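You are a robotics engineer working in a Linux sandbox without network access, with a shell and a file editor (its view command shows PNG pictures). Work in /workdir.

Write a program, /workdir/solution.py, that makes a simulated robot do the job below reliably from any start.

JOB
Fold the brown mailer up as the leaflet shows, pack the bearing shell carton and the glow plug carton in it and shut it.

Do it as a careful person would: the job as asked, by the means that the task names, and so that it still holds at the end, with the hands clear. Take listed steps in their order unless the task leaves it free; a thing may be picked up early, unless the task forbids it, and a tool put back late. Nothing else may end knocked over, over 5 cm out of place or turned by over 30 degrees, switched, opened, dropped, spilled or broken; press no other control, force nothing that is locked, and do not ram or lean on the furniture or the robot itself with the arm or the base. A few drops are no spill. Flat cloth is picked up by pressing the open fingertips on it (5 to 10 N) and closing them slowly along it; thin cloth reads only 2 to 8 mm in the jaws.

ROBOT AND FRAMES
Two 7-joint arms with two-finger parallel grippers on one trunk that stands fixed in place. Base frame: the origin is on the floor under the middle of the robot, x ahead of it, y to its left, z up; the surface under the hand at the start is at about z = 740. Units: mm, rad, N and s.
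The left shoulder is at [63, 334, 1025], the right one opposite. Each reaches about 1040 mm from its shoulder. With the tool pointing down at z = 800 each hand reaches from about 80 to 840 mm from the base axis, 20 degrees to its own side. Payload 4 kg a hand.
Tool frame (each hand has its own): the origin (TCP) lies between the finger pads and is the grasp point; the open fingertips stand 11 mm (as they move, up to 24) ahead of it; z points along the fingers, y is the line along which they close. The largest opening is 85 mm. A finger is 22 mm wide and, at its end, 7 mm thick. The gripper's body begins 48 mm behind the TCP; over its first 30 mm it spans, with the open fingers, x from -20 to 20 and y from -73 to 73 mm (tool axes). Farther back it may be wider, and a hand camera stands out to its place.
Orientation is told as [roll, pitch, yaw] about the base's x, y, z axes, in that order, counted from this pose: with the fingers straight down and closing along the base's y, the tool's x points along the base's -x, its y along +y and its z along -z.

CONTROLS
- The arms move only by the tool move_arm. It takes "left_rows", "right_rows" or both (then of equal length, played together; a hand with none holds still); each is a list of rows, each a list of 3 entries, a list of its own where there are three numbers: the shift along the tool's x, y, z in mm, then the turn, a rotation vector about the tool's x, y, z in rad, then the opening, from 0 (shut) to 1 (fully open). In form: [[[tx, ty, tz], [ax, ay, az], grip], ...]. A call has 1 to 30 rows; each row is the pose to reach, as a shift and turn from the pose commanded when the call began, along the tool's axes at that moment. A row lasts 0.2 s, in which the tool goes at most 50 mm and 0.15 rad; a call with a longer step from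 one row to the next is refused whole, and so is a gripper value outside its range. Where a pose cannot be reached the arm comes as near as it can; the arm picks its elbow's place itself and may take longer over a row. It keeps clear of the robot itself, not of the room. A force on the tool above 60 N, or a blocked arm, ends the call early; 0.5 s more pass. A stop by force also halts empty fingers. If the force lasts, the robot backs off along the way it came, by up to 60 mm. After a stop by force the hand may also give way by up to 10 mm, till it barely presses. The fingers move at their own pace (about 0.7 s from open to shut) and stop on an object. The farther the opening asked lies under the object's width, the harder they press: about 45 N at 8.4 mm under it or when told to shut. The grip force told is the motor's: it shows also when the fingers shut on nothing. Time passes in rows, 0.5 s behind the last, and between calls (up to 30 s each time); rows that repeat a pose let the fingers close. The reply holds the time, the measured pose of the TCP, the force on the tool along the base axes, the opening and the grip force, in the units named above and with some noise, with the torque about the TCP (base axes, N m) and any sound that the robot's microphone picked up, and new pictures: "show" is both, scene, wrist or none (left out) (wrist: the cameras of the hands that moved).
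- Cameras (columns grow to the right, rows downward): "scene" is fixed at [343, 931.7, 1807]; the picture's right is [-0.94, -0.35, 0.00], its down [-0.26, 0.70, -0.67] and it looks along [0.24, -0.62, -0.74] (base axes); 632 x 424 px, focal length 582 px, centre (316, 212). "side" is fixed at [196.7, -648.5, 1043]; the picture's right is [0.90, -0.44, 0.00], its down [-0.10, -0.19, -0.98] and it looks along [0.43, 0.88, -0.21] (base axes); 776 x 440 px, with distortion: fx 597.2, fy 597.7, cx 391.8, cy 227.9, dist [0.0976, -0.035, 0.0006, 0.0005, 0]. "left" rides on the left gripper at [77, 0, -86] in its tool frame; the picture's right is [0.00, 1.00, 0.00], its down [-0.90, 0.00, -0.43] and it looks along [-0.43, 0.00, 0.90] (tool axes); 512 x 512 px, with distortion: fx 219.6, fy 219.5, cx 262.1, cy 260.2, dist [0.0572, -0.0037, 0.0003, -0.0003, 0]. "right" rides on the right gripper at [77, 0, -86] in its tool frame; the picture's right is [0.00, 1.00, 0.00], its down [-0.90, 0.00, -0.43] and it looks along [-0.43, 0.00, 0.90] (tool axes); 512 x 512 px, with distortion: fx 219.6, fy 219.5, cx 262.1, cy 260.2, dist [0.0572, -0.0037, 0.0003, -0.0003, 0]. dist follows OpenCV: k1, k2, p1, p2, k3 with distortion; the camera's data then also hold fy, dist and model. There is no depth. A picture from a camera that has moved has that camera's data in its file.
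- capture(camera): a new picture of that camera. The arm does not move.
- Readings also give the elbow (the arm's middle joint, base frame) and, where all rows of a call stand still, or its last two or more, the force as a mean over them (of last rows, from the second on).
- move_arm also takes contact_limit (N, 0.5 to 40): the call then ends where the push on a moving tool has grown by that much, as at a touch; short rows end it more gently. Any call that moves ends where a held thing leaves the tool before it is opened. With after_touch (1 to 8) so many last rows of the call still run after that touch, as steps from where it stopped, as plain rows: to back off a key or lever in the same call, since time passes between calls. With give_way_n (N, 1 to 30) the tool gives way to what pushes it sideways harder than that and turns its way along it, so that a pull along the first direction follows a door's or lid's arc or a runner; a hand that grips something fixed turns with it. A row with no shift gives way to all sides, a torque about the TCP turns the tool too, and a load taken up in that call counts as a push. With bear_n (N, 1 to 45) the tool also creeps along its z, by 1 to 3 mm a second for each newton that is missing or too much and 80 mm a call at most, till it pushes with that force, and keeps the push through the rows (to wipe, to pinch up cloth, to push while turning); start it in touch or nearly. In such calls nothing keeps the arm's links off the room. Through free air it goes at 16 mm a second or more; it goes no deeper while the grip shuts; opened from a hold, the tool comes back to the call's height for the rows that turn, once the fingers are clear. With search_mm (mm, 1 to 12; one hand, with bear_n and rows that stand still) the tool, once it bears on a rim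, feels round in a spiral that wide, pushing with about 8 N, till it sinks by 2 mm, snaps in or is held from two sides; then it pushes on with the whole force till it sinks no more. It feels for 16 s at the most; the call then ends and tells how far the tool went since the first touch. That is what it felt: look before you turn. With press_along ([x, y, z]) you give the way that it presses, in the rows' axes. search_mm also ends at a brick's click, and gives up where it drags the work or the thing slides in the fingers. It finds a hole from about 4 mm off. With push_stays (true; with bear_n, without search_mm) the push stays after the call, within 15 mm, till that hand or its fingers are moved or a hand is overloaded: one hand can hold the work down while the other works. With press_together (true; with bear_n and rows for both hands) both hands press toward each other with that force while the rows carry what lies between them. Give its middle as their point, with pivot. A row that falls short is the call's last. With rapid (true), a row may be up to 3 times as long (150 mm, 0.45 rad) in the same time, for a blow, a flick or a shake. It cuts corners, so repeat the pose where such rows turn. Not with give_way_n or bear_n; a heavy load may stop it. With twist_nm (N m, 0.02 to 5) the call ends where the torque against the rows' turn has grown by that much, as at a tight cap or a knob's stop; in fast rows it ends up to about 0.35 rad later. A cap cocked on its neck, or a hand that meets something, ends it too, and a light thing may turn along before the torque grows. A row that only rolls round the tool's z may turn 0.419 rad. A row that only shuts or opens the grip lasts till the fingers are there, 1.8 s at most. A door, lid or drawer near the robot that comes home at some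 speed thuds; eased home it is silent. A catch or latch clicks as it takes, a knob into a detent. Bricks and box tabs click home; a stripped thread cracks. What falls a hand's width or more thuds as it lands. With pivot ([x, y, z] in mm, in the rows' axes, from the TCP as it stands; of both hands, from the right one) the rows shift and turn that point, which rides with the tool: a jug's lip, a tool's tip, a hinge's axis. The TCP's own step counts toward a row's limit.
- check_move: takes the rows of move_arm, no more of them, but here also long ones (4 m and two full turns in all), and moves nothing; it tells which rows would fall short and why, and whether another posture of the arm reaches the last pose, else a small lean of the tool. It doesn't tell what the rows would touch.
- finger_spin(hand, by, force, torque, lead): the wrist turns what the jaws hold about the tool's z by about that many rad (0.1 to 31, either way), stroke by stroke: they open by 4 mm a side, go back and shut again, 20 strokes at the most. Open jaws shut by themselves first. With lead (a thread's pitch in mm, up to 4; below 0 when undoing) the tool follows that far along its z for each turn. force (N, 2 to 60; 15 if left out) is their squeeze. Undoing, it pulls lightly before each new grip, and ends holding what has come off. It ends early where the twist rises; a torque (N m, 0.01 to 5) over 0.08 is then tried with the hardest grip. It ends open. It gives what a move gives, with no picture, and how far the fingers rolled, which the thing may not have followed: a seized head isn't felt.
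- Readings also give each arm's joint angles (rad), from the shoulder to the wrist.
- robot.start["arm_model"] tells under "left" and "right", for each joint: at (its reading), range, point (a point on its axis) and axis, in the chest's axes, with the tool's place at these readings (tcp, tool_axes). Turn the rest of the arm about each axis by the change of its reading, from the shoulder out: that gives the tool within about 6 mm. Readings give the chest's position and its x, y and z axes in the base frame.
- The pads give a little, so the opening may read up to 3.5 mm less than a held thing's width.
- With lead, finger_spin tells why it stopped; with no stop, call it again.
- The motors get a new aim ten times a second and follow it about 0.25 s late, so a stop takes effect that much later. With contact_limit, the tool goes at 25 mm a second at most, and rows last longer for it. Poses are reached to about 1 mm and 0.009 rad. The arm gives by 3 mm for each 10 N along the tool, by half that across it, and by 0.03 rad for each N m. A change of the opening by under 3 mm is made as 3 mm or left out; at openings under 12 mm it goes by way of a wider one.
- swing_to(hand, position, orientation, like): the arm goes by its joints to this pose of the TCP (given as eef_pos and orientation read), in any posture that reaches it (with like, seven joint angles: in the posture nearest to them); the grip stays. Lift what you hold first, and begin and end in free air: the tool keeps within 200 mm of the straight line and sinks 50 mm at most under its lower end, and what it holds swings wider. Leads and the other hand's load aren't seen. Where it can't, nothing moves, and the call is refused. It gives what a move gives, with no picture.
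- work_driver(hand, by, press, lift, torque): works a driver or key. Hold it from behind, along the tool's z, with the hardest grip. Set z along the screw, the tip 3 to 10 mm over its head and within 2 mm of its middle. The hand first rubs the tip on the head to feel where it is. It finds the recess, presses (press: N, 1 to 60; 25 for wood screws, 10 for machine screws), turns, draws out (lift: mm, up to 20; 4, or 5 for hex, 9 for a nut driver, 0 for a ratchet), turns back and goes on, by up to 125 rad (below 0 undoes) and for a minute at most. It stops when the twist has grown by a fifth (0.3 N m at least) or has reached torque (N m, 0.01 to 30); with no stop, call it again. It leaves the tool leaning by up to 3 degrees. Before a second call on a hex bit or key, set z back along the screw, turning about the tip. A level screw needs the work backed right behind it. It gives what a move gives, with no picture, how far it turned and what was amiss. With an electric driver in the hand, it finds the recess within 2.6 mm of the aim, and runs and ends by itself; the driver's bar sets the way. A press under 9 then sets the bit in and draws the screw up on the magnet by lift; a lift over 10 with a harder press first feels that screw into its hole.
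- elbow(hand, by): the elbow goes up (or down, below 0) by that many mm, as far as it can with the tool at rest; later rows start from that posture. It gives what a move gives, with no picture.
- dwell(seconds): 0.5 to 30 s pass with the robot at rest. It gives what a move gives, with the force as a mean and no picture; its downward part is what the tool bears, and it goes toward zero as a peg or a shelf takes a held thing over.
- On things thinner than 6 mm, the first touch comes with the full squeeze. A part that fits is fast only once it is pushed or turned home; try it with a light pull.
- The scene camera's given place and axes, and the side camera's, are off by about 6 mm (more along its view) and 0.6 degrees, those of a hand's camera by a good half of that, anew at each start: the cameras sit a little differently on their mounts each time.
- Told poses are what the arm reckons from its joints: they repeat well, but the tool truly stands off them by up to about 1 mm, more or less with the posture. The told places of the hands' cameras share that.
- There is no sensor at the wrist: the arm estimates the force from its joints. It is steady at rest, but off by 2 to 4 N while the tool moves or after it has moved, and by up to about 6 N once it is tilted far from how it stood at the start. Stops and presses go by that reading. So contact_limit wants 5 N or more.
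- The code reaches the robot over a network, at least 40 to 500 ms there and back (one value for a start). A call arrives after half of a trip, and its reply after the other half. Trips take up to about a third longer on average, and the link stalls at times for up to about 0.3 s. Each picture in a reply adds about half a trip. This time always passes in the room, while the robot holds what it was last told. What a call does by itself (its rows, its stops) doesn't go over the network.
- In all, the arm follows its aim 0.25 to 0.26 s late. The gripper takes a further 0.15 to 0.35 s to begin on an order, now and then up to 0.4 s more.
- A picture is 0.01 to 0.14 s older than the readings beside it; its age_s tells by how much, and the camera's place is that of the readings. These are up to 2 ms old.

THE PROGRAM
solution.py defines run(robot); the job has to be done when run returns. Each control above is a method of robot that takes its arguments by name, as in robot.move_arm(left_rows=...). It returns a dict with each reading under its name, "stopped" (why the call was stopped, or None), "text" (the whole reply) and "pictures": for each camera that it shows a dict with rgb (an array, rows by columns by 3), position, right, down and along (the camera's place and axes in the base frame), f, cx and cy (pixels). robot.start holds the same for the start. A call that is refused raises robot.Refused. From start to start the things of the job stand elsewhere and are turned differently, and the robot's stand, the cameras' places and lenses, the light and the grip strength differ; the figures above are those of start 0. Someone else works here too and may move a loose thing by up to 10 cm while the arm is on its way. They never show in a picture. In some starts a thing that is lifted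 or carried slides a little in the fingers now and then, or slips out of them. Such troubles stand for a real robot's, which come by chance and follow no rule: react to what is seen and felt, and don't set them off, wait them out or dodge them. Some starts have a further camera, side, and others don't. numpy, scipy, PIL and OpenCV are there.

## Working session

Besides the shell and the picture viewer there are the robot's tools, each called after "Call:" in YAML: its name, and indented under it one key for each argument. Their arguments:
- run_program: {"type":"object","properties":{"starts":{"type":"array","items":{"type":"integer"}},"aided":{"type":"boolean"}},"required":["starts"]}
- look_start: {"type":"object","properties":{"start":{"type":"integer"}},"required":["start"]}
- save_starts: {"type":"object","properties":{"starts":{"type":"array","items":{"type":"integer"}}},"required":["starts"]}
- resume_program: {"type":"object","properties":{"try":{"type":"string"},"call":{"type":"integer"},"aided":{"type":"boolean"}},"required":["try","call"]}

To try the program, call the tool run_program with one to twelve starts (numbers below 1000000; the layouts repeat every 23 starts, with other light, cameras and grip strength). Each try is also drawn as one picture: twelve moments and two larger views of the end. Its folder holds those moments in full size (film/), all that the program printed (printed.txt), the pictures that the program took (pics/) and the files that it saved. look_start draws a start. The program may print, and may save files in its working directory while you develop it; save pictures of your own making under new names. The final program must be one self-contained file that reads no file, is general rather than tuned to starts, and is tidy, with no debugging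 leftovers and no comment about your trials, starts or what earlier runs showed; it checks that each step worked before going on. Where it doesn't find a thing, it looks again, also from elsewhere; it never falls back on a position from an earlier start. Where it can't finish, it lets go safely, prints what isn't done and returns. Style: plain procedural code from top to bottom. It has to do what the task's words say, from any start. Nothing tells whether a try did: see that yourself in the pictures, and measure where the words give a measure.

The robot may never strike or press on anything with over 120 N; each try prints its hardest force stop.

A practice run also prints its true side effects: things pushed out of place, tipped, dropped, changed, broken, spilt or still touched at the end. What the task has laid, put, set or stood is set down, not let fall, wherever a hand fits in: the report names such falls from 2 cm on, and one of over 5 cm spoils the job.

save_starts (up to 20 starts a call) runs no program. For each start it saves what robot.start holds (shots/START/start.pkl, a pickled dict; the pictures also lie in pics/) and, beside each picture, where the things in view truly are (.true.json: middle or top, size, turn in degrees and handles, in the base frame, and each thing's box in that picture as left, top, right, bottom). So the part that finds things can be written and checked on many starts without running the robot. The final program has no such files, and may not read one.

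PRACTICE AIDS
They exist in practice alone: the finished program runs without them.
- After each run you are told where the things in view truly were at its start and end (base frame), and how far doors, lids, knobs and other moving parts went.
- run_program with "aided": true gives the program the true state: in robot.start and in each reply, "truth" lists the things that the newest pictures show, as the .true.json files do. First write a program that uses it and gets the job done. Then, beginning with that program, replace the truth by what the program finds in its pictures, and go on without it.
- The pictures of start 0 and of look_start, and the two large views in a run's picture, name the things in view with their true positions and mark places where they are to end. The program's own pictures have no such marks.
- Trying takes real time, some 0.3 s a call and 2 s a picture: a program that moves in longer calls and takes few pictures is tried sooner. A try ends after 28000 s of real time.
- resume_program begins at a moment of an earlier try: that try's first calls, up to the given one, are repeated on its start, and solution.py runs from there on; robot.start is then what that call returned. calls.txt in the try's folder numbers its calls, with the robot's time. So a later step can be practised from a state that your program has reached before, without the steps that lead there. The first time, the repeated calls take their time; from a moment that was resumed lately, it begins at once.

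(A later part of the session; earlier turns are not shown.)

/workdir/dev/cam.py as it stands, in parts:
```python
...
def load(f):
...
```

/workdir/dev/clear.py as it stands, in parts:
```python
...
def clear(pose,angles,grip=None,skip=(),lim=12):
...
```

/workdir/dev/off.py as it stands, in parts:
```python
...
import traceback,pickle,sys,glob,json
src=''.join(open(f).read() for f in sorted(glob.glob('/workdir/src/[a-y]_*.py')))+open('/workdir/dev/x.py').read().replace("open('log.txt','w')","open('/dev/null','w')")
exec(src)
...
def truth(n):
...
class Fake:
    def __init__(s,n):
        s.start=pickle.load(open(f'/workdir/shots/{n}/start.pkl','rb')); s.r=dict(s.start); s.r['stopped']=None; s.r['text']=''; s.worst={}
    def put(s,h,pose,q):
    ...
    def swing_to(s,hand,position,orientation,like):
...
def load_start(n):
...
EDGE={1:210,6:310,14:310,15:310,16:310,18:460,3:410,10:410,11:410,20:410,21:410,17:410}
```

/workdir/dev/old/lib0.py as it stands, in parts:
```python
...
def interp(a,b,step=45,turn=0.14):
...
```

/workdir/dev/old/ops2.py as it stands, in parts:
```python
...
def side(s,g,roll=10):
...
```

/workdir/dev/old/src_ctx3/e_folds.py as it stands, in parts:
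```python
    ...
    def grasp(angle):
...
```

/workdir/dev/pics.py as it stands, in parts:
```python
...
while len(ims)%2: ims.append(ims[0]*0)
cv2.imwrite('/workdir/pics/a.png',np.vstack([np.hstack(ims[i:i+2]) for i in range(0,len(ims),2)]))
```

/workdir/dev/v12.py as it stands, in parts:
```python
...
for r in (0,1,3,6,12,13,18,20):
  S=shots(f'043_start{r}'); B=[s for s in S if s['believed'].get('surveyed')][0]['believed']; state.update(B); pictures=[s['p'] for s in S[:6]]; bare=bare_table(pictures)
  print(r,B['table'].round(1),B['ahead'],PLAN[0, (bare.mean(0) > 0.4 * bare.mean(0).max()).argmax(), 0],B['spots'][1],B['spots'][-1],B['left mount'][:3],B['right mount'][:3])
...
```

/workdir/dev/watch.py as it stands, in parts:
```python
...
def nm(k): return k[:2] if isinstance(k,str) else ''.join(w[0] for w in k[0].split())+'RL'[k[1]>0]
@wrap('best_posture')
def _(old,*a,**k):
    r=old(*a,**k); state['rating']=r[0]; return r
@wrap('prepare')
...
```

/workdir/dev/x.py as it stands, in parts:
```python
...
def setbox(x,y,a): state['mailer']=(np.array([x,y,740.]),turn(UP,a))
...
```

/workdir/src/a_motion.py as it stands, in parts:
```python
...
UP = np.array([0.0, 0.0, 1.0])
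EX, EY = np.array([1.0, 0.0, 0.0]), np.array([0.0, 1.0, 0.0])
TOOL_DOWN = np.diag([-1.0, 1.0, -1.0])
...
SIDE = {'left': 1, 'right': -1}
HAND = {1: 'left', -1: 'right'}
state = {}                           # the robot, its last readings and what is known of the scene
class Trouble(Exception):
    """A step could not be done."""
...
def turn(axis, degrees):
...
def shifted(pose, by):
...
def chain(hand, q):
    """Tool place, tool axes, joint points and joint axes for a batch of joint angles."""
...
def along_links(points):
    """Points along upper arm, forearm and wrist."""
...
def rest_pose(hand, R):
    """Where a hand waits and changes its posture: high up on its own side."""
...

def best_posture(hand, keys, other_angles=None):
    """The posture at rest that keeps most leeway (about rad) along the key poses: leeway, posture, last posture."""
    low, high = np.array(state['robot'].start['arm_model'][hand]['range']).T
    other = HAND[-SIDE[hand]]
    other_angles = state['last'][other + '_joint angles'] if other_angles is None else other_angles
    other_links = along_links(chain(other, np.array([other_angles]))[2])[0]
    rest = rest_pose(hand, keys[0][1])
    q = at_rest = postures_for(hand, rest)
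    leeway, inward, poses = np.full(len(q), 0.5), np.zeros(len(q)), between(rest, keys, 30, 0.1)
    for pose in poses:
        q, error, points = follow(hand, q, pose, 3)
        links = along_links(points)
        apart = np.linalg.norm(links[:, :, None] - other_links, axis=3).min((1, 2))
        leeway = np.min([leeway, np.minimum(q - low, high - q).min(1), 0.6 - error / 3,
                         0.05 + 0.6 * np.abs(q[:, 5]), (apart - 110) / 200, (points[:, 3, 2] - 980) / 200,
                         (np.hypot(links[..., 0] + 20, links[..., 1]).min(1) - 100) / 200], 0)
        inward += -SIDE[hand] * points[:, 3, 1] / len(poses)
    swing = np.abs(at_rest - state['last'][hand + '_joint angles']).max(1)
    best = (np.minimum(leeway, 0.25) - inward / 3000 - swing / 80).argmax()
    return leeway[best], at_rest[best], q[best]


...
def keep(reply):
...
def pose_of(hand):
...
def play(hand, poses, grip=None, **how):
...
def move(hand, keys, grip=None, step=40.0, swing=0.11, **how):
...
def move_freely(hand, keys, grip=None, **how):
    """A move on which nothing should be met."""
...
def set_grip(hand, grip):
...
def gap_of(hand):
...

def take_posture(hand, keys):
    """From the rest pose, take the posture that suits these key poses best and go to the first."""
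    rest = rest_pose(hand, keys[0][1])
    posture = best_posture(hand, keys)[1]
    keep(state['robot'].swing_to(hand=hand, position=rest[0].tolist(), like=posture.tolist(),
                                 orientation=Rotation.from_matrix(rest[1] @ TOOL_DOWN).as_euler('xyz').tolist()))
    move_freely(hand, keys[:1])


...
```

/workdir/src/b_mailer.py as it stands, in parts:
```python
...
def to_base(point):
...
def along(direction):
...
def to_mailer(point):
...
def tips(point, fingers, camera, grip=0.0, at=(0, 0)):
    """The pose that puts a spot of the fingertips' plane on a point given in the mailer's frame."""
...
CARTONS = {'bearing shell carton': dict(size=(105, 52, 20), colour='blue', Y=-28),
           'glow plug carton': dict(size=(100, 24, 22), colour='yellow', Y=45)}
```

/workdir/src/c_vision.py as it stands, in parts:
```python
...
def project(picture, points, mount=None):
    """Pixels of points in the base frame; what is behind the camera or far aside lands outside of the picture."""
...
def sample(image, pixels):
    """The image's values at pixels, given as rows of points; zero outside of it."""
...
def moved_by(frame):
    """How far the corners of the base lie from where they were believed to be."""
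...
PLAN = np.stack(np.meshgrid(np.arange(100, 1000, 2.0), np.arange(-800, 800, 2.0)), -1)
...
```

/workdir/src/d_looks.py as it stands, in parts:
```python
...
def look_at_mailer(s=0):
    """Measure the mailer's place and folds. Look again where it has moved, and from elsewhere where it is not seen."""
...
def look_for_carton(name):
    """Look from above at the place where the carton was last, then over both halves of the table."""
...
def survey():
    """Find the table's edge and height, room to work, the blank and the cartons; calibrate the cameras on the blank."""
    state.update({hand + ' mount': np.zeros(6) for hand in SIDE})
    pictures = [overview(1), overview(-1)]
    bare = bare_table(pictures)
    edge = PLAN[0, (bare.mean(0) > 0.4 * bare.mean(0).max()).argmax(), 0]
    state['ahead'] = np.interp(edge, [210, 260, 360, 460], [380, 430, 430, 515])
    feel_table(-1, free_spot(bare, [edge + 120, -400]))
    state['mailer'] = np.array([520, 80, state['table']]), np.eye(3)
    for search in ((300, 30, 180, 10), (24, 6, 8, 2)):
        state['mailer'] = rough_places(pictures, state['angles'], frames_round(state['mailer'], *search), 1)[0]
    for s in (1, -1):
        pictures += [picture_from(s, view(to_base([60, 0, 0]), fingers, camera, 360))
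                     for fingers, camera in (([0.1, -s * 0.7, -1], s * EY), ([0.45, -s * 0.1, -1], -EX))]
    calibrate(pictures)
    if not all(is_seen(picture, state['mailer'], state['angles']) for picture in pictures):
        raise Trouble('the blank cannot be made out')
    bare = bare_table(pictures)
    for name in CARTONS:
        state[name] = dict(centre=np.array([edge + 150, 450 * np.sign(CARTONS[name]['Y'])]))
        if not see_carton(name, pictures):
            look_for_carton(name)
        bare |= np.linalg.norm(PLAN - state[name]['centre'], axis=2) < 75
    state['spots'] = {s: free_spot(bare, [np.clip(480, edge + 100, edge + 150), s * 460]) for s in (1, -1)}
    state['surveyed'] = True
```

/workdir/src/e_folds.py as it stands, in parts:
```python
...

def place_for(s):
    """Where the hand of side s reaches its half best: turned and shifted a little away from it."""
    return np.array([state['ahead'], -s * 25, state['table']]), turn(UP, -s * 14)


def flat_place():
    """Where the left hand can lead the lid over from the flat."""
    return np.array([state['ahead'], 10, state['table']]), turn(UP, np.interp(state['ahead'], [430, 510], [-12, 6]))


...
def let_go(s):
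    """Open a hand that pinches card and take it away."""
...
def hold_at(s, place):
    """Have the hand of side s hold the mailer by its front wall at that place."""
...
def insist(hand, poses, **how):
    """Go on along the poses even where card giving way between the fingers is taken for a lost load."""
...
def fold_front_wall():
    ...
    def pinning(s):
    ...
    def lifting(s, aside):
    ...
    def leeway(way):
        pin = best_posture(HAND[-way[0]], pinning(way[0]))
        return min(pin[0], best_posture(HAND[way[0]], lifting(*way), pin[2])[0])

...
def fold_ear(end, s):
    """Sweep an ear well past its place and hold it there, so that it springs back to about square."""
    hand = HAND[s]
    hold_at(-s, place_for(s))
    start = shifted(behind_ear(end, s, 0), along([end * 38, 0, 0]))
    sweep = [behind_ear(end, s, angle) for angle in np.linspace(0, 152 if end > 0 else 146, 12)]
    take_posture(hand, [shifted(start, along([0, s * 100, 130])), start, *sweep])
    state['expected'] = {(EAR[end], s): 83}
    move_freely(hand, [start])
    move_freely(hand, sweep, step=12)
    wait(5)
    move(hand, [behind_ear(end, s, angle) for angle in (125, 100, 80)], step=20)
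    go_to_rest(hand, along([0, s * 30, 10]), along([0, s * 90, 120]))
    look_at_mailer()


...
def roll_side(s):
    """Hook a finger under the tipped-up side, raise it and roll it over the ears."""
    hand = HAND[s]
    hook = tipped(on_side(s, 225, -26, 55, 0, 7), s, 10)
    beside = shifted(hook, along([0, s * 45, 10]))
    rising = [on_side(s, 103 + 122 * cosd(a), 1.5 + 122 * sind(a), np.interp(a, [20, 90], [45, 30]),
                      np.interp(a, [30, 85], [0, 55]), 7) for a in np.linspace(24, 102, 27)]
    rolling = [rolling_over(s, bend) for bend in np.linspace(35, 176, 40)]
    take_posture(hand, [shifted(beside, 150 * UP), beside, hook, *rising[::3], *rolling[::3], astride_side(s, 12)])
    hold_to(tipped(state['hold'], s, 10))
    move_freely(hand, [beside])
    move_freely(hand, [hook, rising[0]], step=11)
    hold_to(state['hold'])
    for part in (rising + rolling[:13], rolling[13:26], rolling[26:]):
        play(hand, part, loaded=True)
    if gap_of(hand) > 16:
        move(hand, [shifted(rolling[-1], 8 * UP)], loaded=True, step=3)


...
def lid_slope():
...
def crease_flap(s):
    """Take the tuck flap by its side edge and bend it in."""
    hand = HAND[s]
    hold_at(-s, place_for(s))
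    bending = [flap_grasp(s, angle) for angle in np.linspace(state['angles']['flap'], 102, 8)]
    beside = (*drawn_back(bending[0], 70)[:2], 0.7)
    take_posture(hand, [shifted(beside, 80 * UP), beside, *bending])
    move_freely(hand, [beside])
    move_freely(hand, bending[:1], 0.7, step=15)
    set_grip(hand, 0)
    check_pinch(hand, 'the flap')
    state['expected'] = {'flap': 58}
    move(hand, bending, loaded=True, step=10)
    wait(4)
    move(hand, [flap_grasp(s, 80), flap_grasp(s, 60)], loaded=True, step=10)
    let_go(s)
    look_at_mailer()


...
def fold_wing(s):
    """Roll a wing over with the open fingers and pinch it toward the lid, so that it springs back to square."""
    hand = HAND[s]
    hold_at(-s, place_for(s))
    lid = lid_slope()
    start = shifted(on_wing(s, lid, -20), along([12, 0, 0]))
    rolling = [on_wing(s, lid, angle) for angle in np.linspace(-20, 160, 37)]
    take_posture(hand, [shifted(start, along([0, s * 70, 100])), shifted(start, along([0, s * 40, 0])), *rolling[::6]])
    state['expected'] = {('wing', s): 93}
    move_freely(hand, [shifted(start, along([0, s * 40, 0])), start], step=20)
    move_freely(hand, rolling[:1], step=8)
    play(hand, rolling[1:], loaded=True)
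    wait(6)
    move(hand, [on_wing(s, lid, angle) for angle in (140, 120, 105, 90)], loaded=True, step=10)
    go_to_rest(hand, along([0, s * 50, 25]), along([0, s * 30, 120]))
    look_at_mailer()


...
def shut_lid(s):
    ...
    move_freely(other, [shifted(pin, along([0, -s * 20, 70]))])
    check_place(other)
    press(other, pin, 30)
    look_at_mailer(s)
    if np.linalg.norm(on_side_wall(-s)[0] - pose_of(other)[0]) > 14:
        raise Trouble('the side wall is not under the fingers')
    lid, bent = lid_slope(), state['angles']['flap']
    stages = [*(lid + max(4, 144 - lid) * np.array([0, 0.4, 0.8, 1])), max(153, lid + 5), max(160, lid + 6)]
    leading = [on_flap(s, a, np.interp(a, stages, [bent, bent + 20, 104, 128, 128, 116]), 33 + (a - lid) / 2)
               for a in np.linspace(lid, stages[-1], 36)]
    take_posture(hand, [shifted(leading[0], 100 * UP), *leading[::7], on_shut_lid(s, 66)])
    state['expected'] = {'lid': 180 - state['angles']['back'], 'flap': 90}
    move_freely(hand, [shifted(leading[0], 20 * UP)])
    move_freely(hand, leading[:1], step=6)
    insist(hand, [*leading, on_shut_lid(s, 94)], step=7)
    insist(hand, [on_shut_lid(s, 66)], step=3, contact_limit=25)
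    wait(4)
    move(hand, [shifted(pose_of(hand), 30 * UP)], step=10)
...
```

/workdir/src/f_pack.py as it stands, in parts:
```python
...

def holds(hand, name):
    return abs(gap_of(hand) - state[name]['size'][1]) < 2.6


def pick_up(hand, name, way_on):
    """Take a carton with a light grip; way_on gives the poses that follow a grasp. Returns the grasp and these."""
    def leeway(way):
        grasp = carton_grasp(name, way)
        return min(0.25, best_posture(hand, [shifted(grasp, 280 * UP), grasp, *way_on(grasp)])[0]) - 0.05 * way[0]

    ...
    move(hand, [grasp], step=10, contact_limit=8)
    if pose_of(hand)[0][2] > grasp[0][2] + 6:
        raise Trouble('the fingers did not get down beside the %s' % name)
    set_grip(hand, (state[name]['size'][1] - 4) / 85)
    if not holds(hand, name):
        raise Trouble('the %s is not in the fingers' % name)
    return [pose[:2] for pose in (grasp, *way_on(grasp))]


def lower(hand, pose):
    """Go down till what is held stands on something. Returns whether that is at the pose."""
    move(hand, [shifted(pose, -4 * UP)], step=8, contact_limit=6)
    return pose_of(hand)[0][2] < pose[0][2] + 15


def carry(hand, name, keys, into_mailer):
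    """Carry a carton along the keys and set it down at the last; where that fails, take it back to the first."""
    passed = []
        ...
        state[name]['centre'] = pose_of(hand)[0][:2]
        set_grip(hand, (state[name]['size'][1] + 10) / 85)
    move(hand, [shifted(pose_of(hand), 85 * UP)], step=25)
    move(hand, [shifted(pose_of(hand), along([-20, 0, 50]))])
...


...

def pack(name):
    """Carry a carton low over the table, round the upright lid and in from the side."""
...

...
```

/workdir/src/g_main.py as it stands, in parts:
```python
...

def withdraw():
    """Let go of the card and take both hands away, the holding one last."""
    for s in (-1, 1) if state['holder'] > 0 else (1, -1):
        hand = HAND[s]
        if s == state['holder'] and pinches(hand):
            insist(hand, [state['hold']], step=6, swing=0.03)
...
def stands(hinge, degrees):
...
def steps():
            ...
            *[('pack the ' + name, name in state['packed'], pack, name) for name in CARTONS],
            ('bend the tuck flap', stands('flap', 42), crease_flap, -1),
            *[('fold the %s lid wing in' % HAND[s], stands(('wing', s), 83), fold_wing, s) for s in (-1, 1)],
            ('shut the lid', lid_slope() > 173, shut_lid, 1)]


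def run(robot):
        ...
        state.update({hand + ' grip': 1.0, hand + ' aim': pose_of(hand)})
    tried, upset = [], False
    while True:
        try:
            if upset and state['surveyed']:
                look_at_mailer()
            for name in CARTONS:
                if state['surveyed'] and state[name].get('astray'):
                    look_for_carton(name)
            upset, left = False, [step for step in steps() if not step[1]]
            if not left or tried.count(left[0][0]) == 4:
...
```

Call:
resume_program:
  try: "043_start18"
  call: 485
  aided: true

```text
start 18: the program ran to its end; ended at 1611 s after 62 calls; force stops 0; side effects: none; picture: runs/046_start18/film.png
truly, at the start (base frame, mm): brown mailer middle [610.0, 66.0, 741.0], turned -104.0 degrees; bearing shell carton middle [649.0, -337.0, 750.0], turned 25.0 degrees; brown mailer inside top [614.0, 65.0, 743.0], turned -104.0 degrees; glow plug carton middle [542.0, 367.0, 751.0], turned 15.0 degrees; brown mailer right inner wall middle [560.0, -139.0, 741.0], turned to 0.0 degrees (shut 90.0, open 0.0); brown mailer right wall top middle [569.0, -104.0, 741.0], turned to 0.0 degrees (shut 90.0, open 0.0); brown mailer right outer wall middle [578.0, -67.0, 741.0], turned to 0.0 degrees (shut 90.0, open 0.0); brown mailer right front ear middle [486.0, -36.0, 741.0], turned to -0.0 degrees (shut 90.0, open 0.0); brown mailer left front ear middle [547.0, 214.0, 741.0], turned to -0.0 degrees (shut 90.0, open 0.0); brown mailer right back ear middle [674.0, -82.0, 741.0], turned to 0.0 degrees (shut 90.0, open 0.0); brown mailer front wall middle [515.0, 89.0, 741.0], turned to 0.0 degrees (shut 90.0, open 0.0); brown mailer left outer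 wall middle [643.0, 200.0, 741.0], turned to 0.0 degrees (shut 90.0, open 0.0); brown mailer left wall top middle [652.0, 236.0, 741.0], turned to 0.0 degrees (shut 90.0, open 0.0); brown mailer left inner wall middle [660.0, 272.0, 741.0], turned to 0.0 degrees (shut 90.0, open 0.0); brown mailer right lid wing middle [772.0, -94.0, 741.0], turned to 0.0 degrees (shut 90.0, open 0.0); brown mailer back wall middle [706.0, 43.0, 741.0], turned to -0.0 degrees (shut 90.0, open 0.0)
truly, at the end (base frame, mm): brown mailer middle [514.0, -24.0, 741.0], turned -104.0 degrees; bearing shell carton middle [512.0, -51.0, 753.0], turned -13.0 degrees; brown mailer right wall top middle [490.0, -121.0, 810.0], turned to 84.6 degrees (shut 90.0, open 0.0); brown mailer right lid wing middle [493.0, -112.0, 782.0], turned to 93.8 degrees (shut 90.0, open 0.0); brown mailer right outer wall middle [489.0, -125.0, 776.0], turned to 89.6 degrees (shut 90.0, open 0.0); brown mailer right inner wall middle [491.0, -118.0, 777.0], turned to 94.8 degrees (shut 90.0, open 0.0); brown mailer lid middle [514.0, -24.0, 807.0], turned to 91.0 degrees (shut 90.0, open 0.0); brown mailer left wall top middle [537.0, 73.0, 810.0], turned to 80.5 degrees (shut 90.0, open 0.0); brown mailer front wall middle [451.0, -9.0, 775.0], turned to 89.3 degrees (shut 90.0, open 0.0); brown mailer tuck flap middle [454.0, -10.0, 774.0], turned to 88.6 degrees (shut 90.0, open 0.0); brown mailer left front ear middle [503.0, 82.0, 775.0], turned to 89.6 degrees (shut 90.0, open 0.0); brown mailer back wall middle [575.0, -39.0, 776.0], turned to 91.0 degrees (shut 90.0, open 0.0); brown mailer left lid wing middle [535.0, 63.0, 782.0], turned to 94.9 degrees (shut 90.0, open 0.0); brown mailer left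 inner wall middle [537.0, 70.0, 777.0], turned to 98.8 degrees (shut 90.0, open 0.0); brown mailer left outer wall middle [538.0, 76.0, 776.0], turned to 89.7 degrees (shut 90.0, open 0.0)
truly, parts that move: brown mailer right inner wall turns from 90 (shut) to 0 (open) degrees: 0 at the start, 0 to 94.8 on the way, 94.8 at the end; brown mailer right wall top turns from 90 (shut) to 0 (open) degrees: 0 at the start, 0 to 84.6 on the way, 84.6 at the end; brown mailer right outer wall turns from 90 (shut) to 0 (open) degrees: 0 at the start, 0 to 90.4 on the way, 89.6 at the end; brown mailer right front ear turns from 90 (shut) to 0 (open) degrees: -0 at the start, -0 to 90 on the way, 89.6 at the end; brown mailer left front ear turns from 90 (shut) to 0 (open) degrees: -0 at the start, -0 to 89.6 on the way, 89.6 at the end; brown mailer right back ear turns from 90 (shut) to 0 (open) degrees: 0 at the start, 0 to 0 on the way, 0 at the end; brown mailer front wall turns from 90 (shut) to 0 (open) degrees: 0 at the start, 0 to 89.4 on the way, 89.3 at the end; brown mailer left outer wall turns from 90 (shut) to 0 (open) degrees: 0 at the start, 0 to 89.7 on the way, 89.7 at the end
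8 a 111 f 64 tip -40 190 [ 12. 198.] [0. 2.]
16 a 126 f 77 tip -64 145 [-22. 163.] [-3.  6.]
22 a 136 f 96 tip -62 108 [-26. 131.] [-3.  1.]
28 a 147 f 120 tip -43 78 [-17. 102.] [-6.  4.]
31 a 150 f 120 tip -44 72 [-19.  97.] [-4.  5.]
33 a 154 f 119 tip -45 65 [-21.  93.] [-1.  2.]
36 a 160 f 106 tip -57 52 [-30.  88.] [-0.  1.]
37 a 165 f 102 tip -59 42 [-52.  88.] [-1. -1.]
8 a 182 f 89 tip -59 5 [-51.  60.] [-0.  2.]
{'lid': 91.0, 'tuck flap': 88.6}
```

```bash
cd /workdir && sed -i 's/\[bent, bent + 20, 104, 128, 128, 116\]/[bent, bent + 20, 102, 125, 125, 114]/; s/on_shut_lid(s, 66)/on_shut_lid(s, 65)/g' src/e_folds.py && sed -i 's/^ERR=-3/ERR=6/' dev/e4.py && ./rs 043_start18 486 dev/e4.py
```

```text
ok
```

Call:
resume_program:
  try: "043_start18"
  call: 485
  aided: true

```text
start 18: the program ran to its end; ended at 1614 s after 63 calls; force stops 0; side effects: none; picture: runs/047_start18/film.png
truly, at the start (base frame, mm): brown mailer middle [610.0, 66.0, 741.0], turned -104.0 degrees; bearing shell carton middle [649.0, -337.0, 750.0], turned 25.0 degrees; brown mailer inside top [614.0, 65.0, 743.0], turned -104.0 degrees; glow plug carton middle [542.0, 367.0, 751.0], turned 15.0 degrees; brown mailer right inner wall middle [560.0, -139.0, 741.0], turned to 0.0 degrees (shut 90.0, open 0.0); brown mailer right wall top middle [569.0, -104.0, 741.0], turned to 0.0 degrees (shut 90.0, open 0.0); brown mailer right outer wall middle [578.0, -67.0, 741.0], turned to 0.0 degrees (shut 90.0, open 0.0); brown mailer right front ear middle [486.0, -36.0, 741.0], turned to -0.0 degrees (shut 90.0, open 0.0); brown mailer left front ear middle [547.0, 214.0, 741.0], turned to -0.0 degrees (shut 90.0, open 0.0); brown mailer right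 back ear middle [674.0, -82.0, 741.0], turned to 0.0 degrees (shut 90.0, open 0.0); brown mailer front wall middle [515.0, 89.0, 741.0], turned to 0.0 degrees (shut 90.0, open 0.0); brown mailer left outer wall middle [643.0, 200.0, 741.0], turned to 0.0 degrees (shut 90.0, open 0.0); brown mailer left wall top middle [652.0, 236.0, 741.0], turned to 0.0 degrees (shut 90.0, open 0.0); brown mailer left inner wall middle [660.0, 272.0, 741.0], turned to 0.0 degrees (shut 90.0, open 0.0); brown mailer right lid wing middle [772.0, -94.0, 741.0], turned to 0.0 degrees (shut 90.0, open 0.0); brown mailer back wall middle [706.0, 43.0, 741.0], turned to -0.0 degrees (shut 90.0, open 0.0)
truly, at the end (base frame, mm): brown mailer middle [514.0, -24.0, 741.0], turned -104.0 degrees; bearing shell carton middle [513.0, -51.0, 753.0], turned -14.0 degrees; brown mailer right wall top middle [490.0, -121.0, 810.0], turned to 84.6 degrees (shut 90.0, open 0.0); brown mailer right lid wing middle [493.0, -112.0, 782.0], turned to 92.4 degrees (shut 90.0, open 0.0); brown mailer right outer wall middle [489.0, -125.0, 776.0], turned to 89.6 degrees (shut 90.0, open 0.0); brown mailer right inner wall middle [491.0, -118.0, 777.0], turned to 94.8 degrees (shut 90.0, open 0.0); brown mailer lid middle [514.0, -24.0, 807.0], turned to 91.0 degrees (shut 90.0, open 0.0); brown mailer left wall top middle [538.0, 73.0, 810.0], turned to 80.5 degrees (shut 90.0, open 0.0); brown mailer front wall middle [451.0, -9.0, 775.0], turned to 89.3 degrees (shut 90.0, open 0.0); brown mailer tuck flap middle [454.0, -9.0, 774.0], turned to 88.6 degrees (shut 90.0, open 0.0); brown mailer back wall middle [576.0, -39.0, 776.0], turned to 91.0 degrees (shut 90.0, open 0.0); brown mailer left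 front ear middle [503.0, 82.0, 775.0], turned to 89.6 degrees (shut 90.0, open 0.0); brown mailer left lid wing middle [536.0, 63.0, 782.0], turned to 94.9 degrees (shut 90.0, open 0.0); brown mailer left inner wall middle [537.0, 70.0, 777.0], turned to 98.9 degrees (shut 90.0, open 0.0); brown mailer left outer wall middle [539.0, 76.0, 776.0], turned to 89.7 degrees (shut 90.0, open 0.0)
truly, parts that move: brown mailer right inner wall turns from 90 (shut) to 0 (open) degrees: 0 at the start, 0 to 94.8 on the way, 94.8 at the end; brown mailer right wall top turns from 90 (shut) to 0 (open) degrees: 0 at the start, 0 to 84.6 on the way, 84.6 at the end; brown mailer right outer wall turns from 90 (shut) to 0 (open) degrees: 0 at the start, 0 to 90.4 on the way, 89.6 at the end; brown mailer right front ear turns from 90 (shut) to 0 (open) degrees: -0 at the start, -0 to 90 on the way, 89.6 at the end; brown mailer left front ear turns from 90 (shut) to 0 (open) degrees: -0 at the start, -0 to 89.6 on the way, 89.6 at the end; brown mailer right back ear turns from 90 (shut) to 0 (open) degrees: 0 at the start, 0 to 0 on the way, 0 at the end; brown mailer front wall turns from 90 (shut) to 0 (open) degrees: 0 at the start, 0 to 89.4 on the way, 89.3 at the end; brown mailer left outer wall turns from 90 (shut) to 0 (open) degrees: 0 at the start, 0 to 89.7 on the way, 89.7 at the end
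8 a 110 f 63 tip -39 191 [ 20. 199.] [1. 1.]
16 a 120 f 91 tip -49 146 [-13. 161.] [-1.  0.]
22 a 130 f 105 tip -50 116 [-19. 133.] [-3.  4.]
28 a 139 f 127 tip -34 91 [ -9. 106.] [-2.  5.]
31 a 144 f 127 tip -35 82 [-11. 100.] [-2.  5.]
33 a 148 f 127 tip -36 76 [-13.  96.] [-1.  4.]
36 a 154 f 122 tip -41 64 [-19.  91.] [4. 2.]
37 a 163 f 102 tip -59 46 [-42.  88.] [1. 1.]
8 a 182 f 88 tip -59 5 [-42.  60.] [-3.  4.]
{'lid': 91.0, 'tuck flap': 88.6}
```

```bash
cd /workdir && ls -la /tmp/places.pkl && python - <<'P'
import pickle,numpy as np
R=pickle.load(open('/tmp/places.pkl','rb'))
print(len(R),sorted({c[0] for c,_,_ in R}),sorted({c[1] for c,_,_ in R}),sorted({c[2] for c,_,_ in R}))
for key in [(210,-290),(210,-190),(310,-190),(360,-190),(410,-190)]:
    for name,ops,ymax in (('be',(0,1),140),('fe',(0,2),140),('si',(0,3),140),('w',(0,5),140)):
        L=sorted(((min(min(o[i][0] for i in ops),min(g[key][i] for i in ops)/300),c,min(o[i] for i in ops),min(g[key][i] for i in ops)) for c,o,g in R if c[1]<=ymax),reverse=True)
        print(key,name,*[f'| {c} {o[0]:.2f}{o[1]} {g:.0f}' for v,c,o,g in L[:4]])
P
```

```text
-rw-r--r-- 1 agent agent 147893 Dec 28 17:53 /tmp/places.pkl
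100 [340, 370, 400, 430, 460] [25, 80, 135, 200] [-14, -7, 0, 7, 14]
(210, -290) be | (430, 135, -14) 0.19be:rq4 54 | (400, 135, -14) 0.12h:lq4 80 | (460, 135, -14) 0.27be:rq4 27 | (400, 135, -7) 0.09h:lq4 41
(210, -290) fe | (430, 25, 0) 0.17fe:rq4 57 | (460, 135, 0) 0.22fe:rq1 51 | (400, 25, 7) 0.22fe:rq4 50 | (460, 135, -7) 0.16fe:rq4 95
(210, -290) si | (460, 25, -14) 0.18si:rq4 94 | (460, 25, -7) 0.16si:rmast 59 | (460, 80, -7) 0.15si:rq5 70 | (460, 80, -14) 0.14si:rq4 110
(210, -290) w | (430, 135, -14) 0.21w:rq4 49 | (370, 25, -7) 0.20h:lq4 39 | (400, 25, -14) 0.13w:rq4 43 | (400, 135, -14) 0.12w:rq4 78
(210, -190) be | (400, 135, -14) 0.12h:lq4 33 | (400, 80, -14) 0.05be:rq4 24 | (430, 135, -14) 0.19be:rq4 7 | (370, 80, -7) 0.02be:rq4 19
(210, -190) fe | (400, 25, 7) 0.22fe:rq4 49 | (460, 135, -7) 0.16fe:rq4 66 | (430, 25, 0) 0.17fe:rq4 46 | (430, 135, 0) 0.15h:lq4 59
(210, -190) si | (460, 25, -14) 0.18si:rq4 86 | (460, 25, -7) 0.16si:rmast 55 | (460, 80, -7) 0.15si:rq5 55 | (460, 80, -14) 0.14si:rq4 89
(210, -190) w | (400, 135, -14) 0.12w:rq4 46 | (340, 25, -7) 0.11w:rq4 55 | (400, 80, -14) 0.12w:rq4 30 | (340, 25, 0) 0.12h:lq4 29
(310, -190) be | (460, 135, -14) 0.27be:rq4 70 | (430, 135, -14) 0.19be:rq4 99 | (430, 135, -7) 0.18h:lq4 69 | (430, 80, -7) 0.16be:rq4 59
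(310, -190) fe | (430, 25, 7) 0.32fe:rq4 119 | (460, 25, 7) 0.41fe:rq4 89 | (460, 80, 7) 0.28h:lq4 89 | (430, 25, 14) 0.34h:lq4 78
(310, -190) si | (460, 135, 0) 0.24h:lq4 121 | (460, 80, 7) 0.23si:rmast 81 | (460, 25, 7) 0.21si:rmast 81 | (460, 80, 0) 0.20si:rmast 120
(310, -190) w | (400, 25, -7) 0.28h:lq4 95 | (460, 135, -14) 0.30h:lq6 84 | (430, 80, -7) 0.24h:lq4 70 | (460, 80, -14) 0.30w:rq4 69
(360, -190) be | (460, 135, -14) 0.27be:rq4 118 | (460, 135, -7) 0.27h:lq4 87 | (460, 80, -7) 0.24be:rq4 79 | (430, 80, 0) 0.22h:lq4 76
(360, -190) fe | (460, 25, 7) 0.41fe:rq4 139 | (430, 25, 14) 0.34h:lq4 127 | (460, 25, 14) 0.41h:lq4 98 | (430, 25, 7) 0.32fe:rq4 169
(360, -190) si | (460, 135, 0) 0.24h:lq4 171 | (460, 80, 7) 0.23si:rmast 131 | (460, 25, 7) 0.21si:rmast 131 | (460, 80, 0) 0.20si:rmast 170
(360, -190) w | (460, 135, -14) 0.30h:lq6 131 | (460, 80, -7) 0.32h:lq4 90 | (430, 25, 0) 0.35h:lq4 89 | (460, 80, -14) 0.30w:rq4 117
(410, -190) be | (460, 80, 0) 0.30h:lq4 96 | (460, 135, -14) 0.27be:rq4 167 | (460, 135, -7) 0.27h:lq4 135 | (430, 25, 7) 0.27be:rq4 94
(410, -190) fe | (460, 25, 7) 0.41fe:rq4 189 | (460, 25, 14) 0.41h:lq4 147 | (430, 25, 14) 0.34h:lq4 177 | (430, 25, 7) 0.32fe:rq4 219
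(410, -190) si | (460, 135, 0) 0.24h:lq4 221 | (460, 80, 7) 0.23si:rmast 181 | (460, 25, 7) 0.21si:rmast 181 | (460, 80, 0) 0.20si:rmast 220
(410, -190) w | (460, 25, 0) 0.41w:rq5 109 | (430, 25, 0) 0.35h:lq4 139 | (460, 80, -7) 0.32h:lq4 140 | (430, 25, 7) 0.32h:lq4 100
```

```bash
cd /workdir && grep -h 'swing_to' runs/043_start*/log.txt | grep '^#' | python -c "
import sys,re,ast,collections
L=[]
for l in sys.stdin:
    d=ast.literal_eval(re.search(r'\{.*?\}',l).group(0)); L.append((d['hand'],d['like']))
print(len(L),'q2<0:',[(h[0],q) for h,q in L if q[1]<0][:12],sum(q[1]<0 for h,q in L))
print(collections.Counter((h[0],round(q[2],1)) for h,q in L).most_common())
"; python - <<'P'
import pickle
s=pickle.load(open('/workdir/shots/1/start.pkl','rb')); print(s['arm_model']['right']['range'])
P
cat runs/043_start1/printed.txt | cut -c1-300; cat runs/043_start6/printed.txt | cut -c1-200 | head -4
```

```text
412 q2<0: [('r', [2.16, -0.67, 1.2, 1.58, 0.64, 1.79, -2.45]), ('l', [2.32, -0.88, 1.0, 1.58, -2.51, -1.4, 0.44]), ('l', [2.32, -0.88, 1.0, 1.58, -2.0, -1.72, -1.06]), ('r', [2.32, -0.88, 1.0, 1.57, 0.63, 1.41, -2.7]), ('r', [2.32, -0.88, 1.0, 1.58, -2.4, -1.38, 0.25]), ('l', [2.32, -0.88, 1.0, 1.57, 0.6, 1.42, -2.65]), ('l', [2.32, -0.88, 1.0, 1.58, -2.54, -1.41, 0.48]), ('l', [2.32, -0.88, 1.0, 1.58, -2.65, -1.46, 0.66]), ('l', [2.16, -0.68, 1.2, 1.58, 0.21, 1.35, -2.18]), ('l', [2.32, -0.88, 1.0, 1.58, -2.65, -1.46, 0.66]), ('l', [2.32, -0.88, 1.0, 1.58, -2.65, -1.46, 0.66]), ('r', [2.16, -0.68, 1.2, 1.58, 0.21, 1.35, -2.18])] 243
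[(('l', 1.0), 83), (('r', 1.2), 76), (('r', 1.0), 63), (('l', 1.2), 53), (('r', -1.2), 41), (('l', -1.2), 34), (('l', -0.4), 12), (('r', 0.2), 12), (('r', -0.4), 8), (('l', 0.2), 7), (('l', -0.8), 4), (('l', -0.2), 4), (('r', -0.2), 4), (('l', 0.0), 3), (('l', -0.6), 2), (('r', -0.6), 2), (('r', 0.0), 1), (('r', -0.8), 1), (('l', -1.0), 1), (('l', 0.8), 1)]
[[-3.05433, 3.05433], [-2.19911, 2.19911], [-3.05433, 3.05433], [0.03491, 2.53073], [-3.05433, 3.05433], [-2.04204, 2.04204], [-3.05433, 3.05433]]
!! set_aside bear 48
Trouble: the right hand was stopped on its way
Trouble: it found no way there; nothing moved
Not done: set the bearing shell carton aside, fold the front wall up, fold the back wall up, fold the left back ear in, fold the left front ear in, fold the right back ear in, fold the right front ear in, lock the right side wall, lock the left side wall, pack the bearing shell carton, pack the glow
!! set_aside bear 49
Trouble: the right hand was stopped on its way
!! fold_ear 1 -1 198
Trouble: the right hand was stopped on its way
```

```bash
cd /workdir && rm -rf dev/old/src_ctx5 && cp -r src dev/old/src_ctx5 && python - <<'P'
def edit(p,*pairs):
    s=open('/workdir/src/'+p).read()
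    for a,b in pairs:
        assert s.count(a)==1,(p,a,s.count(a)); s=s.replace(a,b)
    open('/workdir/src/'+p,'w').write(s)
edit('a_motion.py',
('''def best_posture(hand, keys, other_angles=None):
    """The posture at rest that keeps most leeway (about rad) along the key poses: leeway, posture, last posture."""''',
'''def rank_postures(hand, keys, other_angles=None):
    """Postures at rest, by the leeway (about rad) that they keep along the key poses: leeway, posture, last posture."""'''),
('''    best = (np.minimum(leeway, 0.25) - inward / 3000 - swing / 80).argmax()
    return leeway[best], at_rest[best], q[best]
''','''    return [(leeway[k], at_rest[k], q[k]) for k in np.argsort(inward / 3000 + swing / 80 - np.minimum(leeway, 0.25))]
'''),
('''def take_posture(hand, keys):
    """From the rest pose, take the posture that suits these key poses best and go to the first."""
    rest = rest_pose(hand, keys[0][1])
    posture = best_posture(hand, keys)[1]
    keep(state['robot'].swing_to(hand=hand, position=rest[0].tolist(), like=posture.tolist(),
                                 orientation=Rotation.from_matrix(rest[1] @ TOOL_DOWN).as_euler('xyz').tolist()))
    move_freely(hand, keys[:1])
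''','''def swing_to(hand, pose, posture):
    try:
        return keep(state['robot'].swing_to(hand=hand, position=pose[0].tolist(), like=posture.tolist(),
                                            orientation=Rotation.from_matrix(pose[1] @ TOOL_DOWN).as_euler('xyz').tolist()))
    except state['robot'].Refused:
        return None


def take_posture(hand, keys):
    """At rest, take the posture that suits these key poses best, if need be by way of another; go to the first pose."""
    rest, ranking = rest_pose(hand, keys[0][1]), rank_postures(hand, keys)
    if not swing_to(hand, rest, ranking[0][1]):
        if not any(swing_to(hand, rest, posture) for _, posture, _ in ranking[1:]):
            raise Trouble('the %s arm finds no way into a new posture' % hand)
        swing_to(hand, rest, ranking[0][1])
    move_freely(hand, keys[:1])
'''))
edit('e_folds.py',
('''def place_for(s):
    """Where the hand of side s reaches its half best: turned and shifted a little away from it."""
    return np.array([state['ahead'], -s * 25, state['table']]), turn(UP, -s * 14)


def flat_place():
    """Where the left hand can lead the lid over from the flat."""
    return np.array([state['ahead'], 10, state['table']]), turn(UP, np.interp(state['ahead'], [430, 510], [-12, 6]))
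''','''def work_place(x, y, yaw):
    """A place for the mailer; it lies farther off than x where the table's edge asks for that."""
    return np.array([max(x, state['ahead']), y, state['table']]), turn(UP, yaw)


def place_for(s, rear=False):
    """Where the hand of side s reaches its half of the mailer and keeps clear of what stands at the table's back."""
    if s > 0:
        return work_place(410, -25, -14)
    return work_place(410, 135, -14) if rear else work_place(460, 80, np.interp(state['ahead'], [380, 470], [-5, 5]))


def flat_place():
    """Where the left hand can lead the lid over from the flat."""
    return work_place(0, 10, np.interp(state['ahead'], [430, 510], [-12, 6]))
'''),
("pin = best_posture(HAND[-way[0]], pinning(way[0]))","pin = rank_postures(HAND[-way[0]], pinning(way[0]))[0]"),
("best_posture(HAND[way[0]], lifting(*way), pin[2])[0])","rank_postures(HAND[way[0]], lifting(*way), pin[2])[0][0])"),
('''    hold_at(-s, place_for(s))
    start = shifted(behind_ear''','''    hold_at(-s, place_for(s, rear=end > 0))
    start = shifted(behind_ear'''),
('''    hold_at(-s, place_for(s))
    lid = lid_slope()
''','''    hold_at(-s, place_for(s, rear=True))
    lid = lid_slope()
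'''),
('''        play(hand, part, loaded=True)
''','''        insist(hand, part)
'''),
("    play(hand, rolling[1:], loaded=True)\n","    insist(hand, rolling[1:])\n"),
("    move(hand, bending, loaded=True, step=10)\n","    insist(hand, bending, step=10)\n"),
)
edit('f_pack.py',
('''def holds(hand, name):
    return abs(gap_of(hand) - state[name]['size'][1]) < 2.6
''','''def holds(hand, name):
    return gap_of(hand) > state[name]['size'][1] - 2.6


def release(hand, name):
    set_grip(hand, min(1, (max(gap_of(hand), state[name]['size'][1]) + 10) / 85))
'''),
("min(0.25, best_posture(hand, [shifted(grasp, 280 * UP), grasp, *way_on(grasp)])[0])","min(0.25, rank_postures(hand, [shifted(grasp, 280 * UP), grasp, *way_on(grasp)])[0][0])"),
("    if pose_of(hand)[0][2] > grasp[0][2] + 6:","    if pose_of(hand)[0][2] > grasp[0][2] + 8:"),
('''    if not holds(hand, name):
        raise Trouble('the %s is not in the fingers' % name)
''','''    if abs(gap_of(hand) - state[name]['size'][1]) > 2.6:
        release(hand, name)
        raise Trouble('the %s is not square in the fingers' % name)
'''),
('''Returns whether that is at the pose."""''','''Returns whether that is at the pose or just above it."""'''),
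("pose[0][2] + 15","pose[0][2] + 26"),
("        set_grip(hand, (state[name]['size'][1] + 10) / 85)\n","        release(hand, name)\n"),
)
s=open('/workdir/src/f_pack.py').read()
s=s[:s.index('def pack(name)')]+'''def in_mailer(name):
    return to_mailer(np.array([*state[name]['centre'], state['table']]))


def lies_inside(name):
    """Whether a carton lies in the mailer, clear of where the flap and the wings go in."""
    X, Y, _ = in_mailer(name)
    half = np.abs(state['mailer'][1].T @ turn(UP, state[name]['yaw'])) @ state[name]['size'] / 2
    return -59 + half[0] < X < 72 - half[0] and abs(Y) < 87 - half[1]


def pack(name):
    """Carry a carton low over the table, round the upright lid and in from the side."""
    def way_on(grasp):
        Y = CARTONS[name]['Y']
        Y *= -1 if any(in_mailer(other)[1] * Y > 0 for other in state['packed']) else 1
        inside = tips([3, Y, 8], -UP, -EX, state[name]['size'][1] / 85)[:2]
        way_in = [shifted(inside, along([-15, 0, 80])), shifted(inside, 75 * UP), inside]
        X, out, z = to_mailer(grasp[0]) + [0, 0, 15]
        if abs(out) < 110:
            return [shifted(grasp, 83 * UP), *way_in]
        out, high, R = s * max(s * out, 270), to_mailer(inside[0])[2] + 80, inside[1]
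        return [shifted(grasp, 15 * UP), (to_base([X, out, z]), grasp[1]), (to_base([-15, out, z]), grasp[1]),
                (to_base([-15, s * 270, z]), R), (to_base([-15, s * 190, high]), R), *way_in]

    if not lies_inside(name):
        place = work_place(410, 0, 0)
        if state['holder'] or (moved_by(place) > 60 and abs(in_mailer(name)[1]) > 270):
            hold_at(state['holder'] or -1, place)
            let_go(state['holder'])
            look_at_mailer()
        s = 1 if in_mailer(name)[1] > 0 else -1
        carry(HAND[s], name, pick_up(HAND[s], name, way_on), True)
        if state[name].get('astray'):
            look_for_carton(name)
    if lies_inside(name):
        state['packed'].append(name)
'''
open('/workdir/src/f_pack.py','w').write(s)
edit('d_looks.py',
("[np.clip(480, edge + 100, edge + 150), s * 460]","[np.clip(480, edge + 100, edge + 150), 15 + s * 475]"))
edit('g_main.py',
('''            ('bend the tuck flap', stands('flap', 42), crease_flap, -1),
            *[('fold the %s lid wing in' % HAND[s], stands(('wing', s), 83), fold_wing, s) for s in (-1, 1)],
''','''            *[('fold the %s lid wing in' % HAND[s], stands(('wing', s), 83), fold_wing, s) for s in (-1, 1)],
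            ('bend the tuck flap', stands('flap', 42), crease_flap, 1),
'''),
('''    tried, upset = [], False
    while True:
        try:
            if upset and state['surveyed']:
                look_at_mailer()
''','''    tried, troubles = [], 0
    while troubles < 4:
        try:
            if troubles and state['surveyed']:
                look_at_mailer()
'''),
("upset, left = False, [step","troubles, left = 0, [step"),
('''            withdraw()
            if upset:
                break
            upset = True
''','''            troubles += 1
            withdraw()
'''))
P
sed -i "s/@wrap('best_posture')/@wrap('rank_postures')/; s/state\['rating'\]=r\[0\]/state['rating']=r[0][0]/" dev/watch.py
cat > dev/o6.py <<'E'
# dry run of the whole program on the fake robot, with stubbed sight: coding errors, reach problems, clearance from the charts and the leaflet
exec(open('/workdir/dev/off.py').read())
EDGE.update({12:310,0:410})
PTS=[]; _why=why
def why(hand,q):
    tcp,R,pts,_=chain(hand,q); k=np.linspace(0,1,6)[:,None]
    PTS.append(np.concatenate([along_links(pts),(tcp-60*R[:,:,2])[:,None]*(1-k)+pts[:,None,6]*k,(tcp+R@[60,0,-95])[:,None],(tcp+R@[45,0,-170])[:,None]],1).reshape(-1,3))
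    return _why(hand,q)
def gaps(P,edge):
    z=P[:,2]-740; up=np.maximum(0,z-265); dx=lambda x:np.maximum(0,edge+x+55*np.clip(z/265,0,1)-P[:,0])
    return [(np.sqrt(a**2+b**2+up**2).min()-50,n) for n,a,b in (('R',dx(290),np.maximum(0,P[:,1]+(290 if edge<250 else 190))),('L',dx(290),np.maximum(0,560-P[:,1])),('F',dx(490),0*z))]
def one(n):
    load_start(n); T=truth(n); m=T['brown mailer']; edge=EDGE.get(n,360); f=state['robot']; f.Refused=KeyboardInterrupt; f.start=f.r; G=[]
    def survey():
        state.update(surveyed=True,ahead=np.interp(edge,[210,260,360,460],[380,430,430,515]),spots={s:np.array([np.clip(480,edge+100,edge+150),15+s*475]) for s in(1,-1)}); setbox(*m['centre'][:2],m['yaw']+90)
        for k in CARTONS: state[k]=dict(centre=np.array(T[k]['centre'][:2]),yaw=T[k]['yaw'],size=CARTONS[k]['size'])
    def fit(p): return state['mailer'],{**state['angles'],**state['expected']}
    def see(name,p):
        if state[name].pop('astray',0): state[name]['yaw']=math.degrees(math.atan2(*pose_of(p[0])[1][1::-1,0]))
        return True
    globals().update(survey=survey,fit_mailer=fit,is_seen=lambda *a:True,support=lambda *a:(1,0),take_picture=lambda h:h,see_carton=see,holds=lambda *a:True,pinches=lambda h:True,print=lambda *a:G.append((-99,str(a)[:80])) if 'folded, packed' not in a[0] else 0)
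    def staged(old):
        def new(*a):
            PTS.clear(); w=f.worst=dict(); old(*a); tag=old.__name__[-6:]+''.join(str(x)[:2] for x in a)
            if PTS: G.extend((round(g),k+tag) for g,k in gaps(np.vstack(PTS),edge))
            W.extend((round(float(v),2),tag+':'+k.split()[0]+' '+k.split('>')[-1][-10:]) for k,v in w.items() if 'go_to_rest' not in k or 'miss' in k)
        return new
    W=[]
    for k in 'set_aside fold_front_wall fold_back_wall fold_ear fold_side pack crease_flap fold_wing shut_lid'.split(): globals()[k]=staged(globals()[k])
    old=f.move_arm
    def mv(**k):
        r=old(**k); state['clicks']=2
        for h in SIDE: r[h+'_finger_gap']=85*state[h+' grip']+3
        if k.get('contact_limit') in (10,8,25): r['stopped']=None
        return r
    f.move_arm=mv; run(f)
    return f'{n} e{edge} '+' '.join(f'[{v} {k}]' for v,k in sorted(W)[:4] if v<.1)+' | '+' '.join(f'{k}={g}' for g,k in sorted(G)[:4] if g<70)
import multiprocessing as mp
with mp.Pool(2,maxtasksperchild=1) as p:
    for r in p.imap(one,map(int,sys.argv[1:])): print(r)
E
grep -n best_posture src/*.py dev/*.py | head; time python dev/o6.py 1 6 12 13 0 18
```

```text
dev/o5.py:6:        pin=best_posture(HAND[-s],[shifted(on_base(s), [-50, 0, 110]), shifted(on_base(s), 40 * UP), on_base(s)])
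dev/o5.py:8:        b=best_posture(HAND[s],keys,pin[2]); b2=best_posture(HAND[s],keys[:2],pin[2]); 
1 e210 [-10.61 ld_ear1-1:rmiss mv] [0.07 _asidebe:rq4 mv] [0.07 _asidebe:rq4 mv] [0.07 _asidebe:rq4 mv] | Fk_wall=-28 Lk_wall=10 Rpackbe=29 Ld_wing1=38
6 e310 [0.09 d_wing-1:lq1 mv] [0.09 d_wing-1:lq1 mv] [0.09 ld_ear1-1:lq1 mv] [0.09 ld_ear1-1:lq1 mv] | Fk_wall=22 Lk_wall=32 Rpackbe=55
12 e310 [-0.01 t_wall:rapart mv] [0.07 t_wall:rapart mv] [0.08 k_wall:rq5 mv] [0.08 t_wall:rapart mv] | Fk_wall=22 Lk_wall=32
13 e360 [0.09 d_wing-1:lq1 mv] [0.09 d_wing-1:lq1 mv] [0.09 ld_ear1-1:lq1 mv] [0.09 ld_ear1-1:lq1 mv] | Rk_wall=-46 Rt_wall=14 Lk_wall=48
0 e410 [0.02 d_side1:lq1 mv] [0.03 d_side1:lq1 mv] [0.04 d_side1:lq1 mv] [0.05 d_side1:lq1 mv] | 
18 e460 [-0.02 t_wall:rapart mv] [0.03 d_side1:lq1 mv] [0.04 d_side1:lq1 mv] [0.05 d_side1:lq1 mv] | R_asidebe=69
real	0m41.648s
user	1m10.910s
sys	0m0.363s
```

```bash
cd /workdir && cat > dev/o10.py <<'E'
exec(open('/workdir/dev/off.py').read())
ims=[]
for n in map(int,sys.argv[1:]):
    s=pickle.load(open(f'/workdir/shots/{n}/start.pkl','rb')); p=dict(s['pictures']['scene'],hand='scene'); state['scene mount']=np.zeros(6)
    im=sample(p['rgb'],project(p,np.dstack([PLAN,np.full(PLAN.shape[:2],740.)])))[::2,::2].transpose(1,0,2)[::-1,::-1,::-1].copy()
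    for x in (300,500,700,900): cv2.line(im,(0,224-(x-100)//4),(8,224-(x-100)//4),(255,255,255))
    for y in (-400,-200,0,200,400,600): cv2.line(im,(399-(y+800)//4,0),(399-(y+800)//4,224),(255,255,255) if y==0 else (90,90,90))
    cv2.putText(im,str(n),(4,220),0,.6,(0,255,255),2); ims.append(im)
while len(ims)%4: ims.append(ims[0]*0)
cv2.imwrite('/workdir/pics/a.png',np.vstack([np.hstack(ims[i:i+4]) for i in range(0,len(ims),4)]))
E
python dev/o10.py 1 6 12 13 14 15 16 2 4 5 7 8 9 19 22 18
```

```text
(no output)
```

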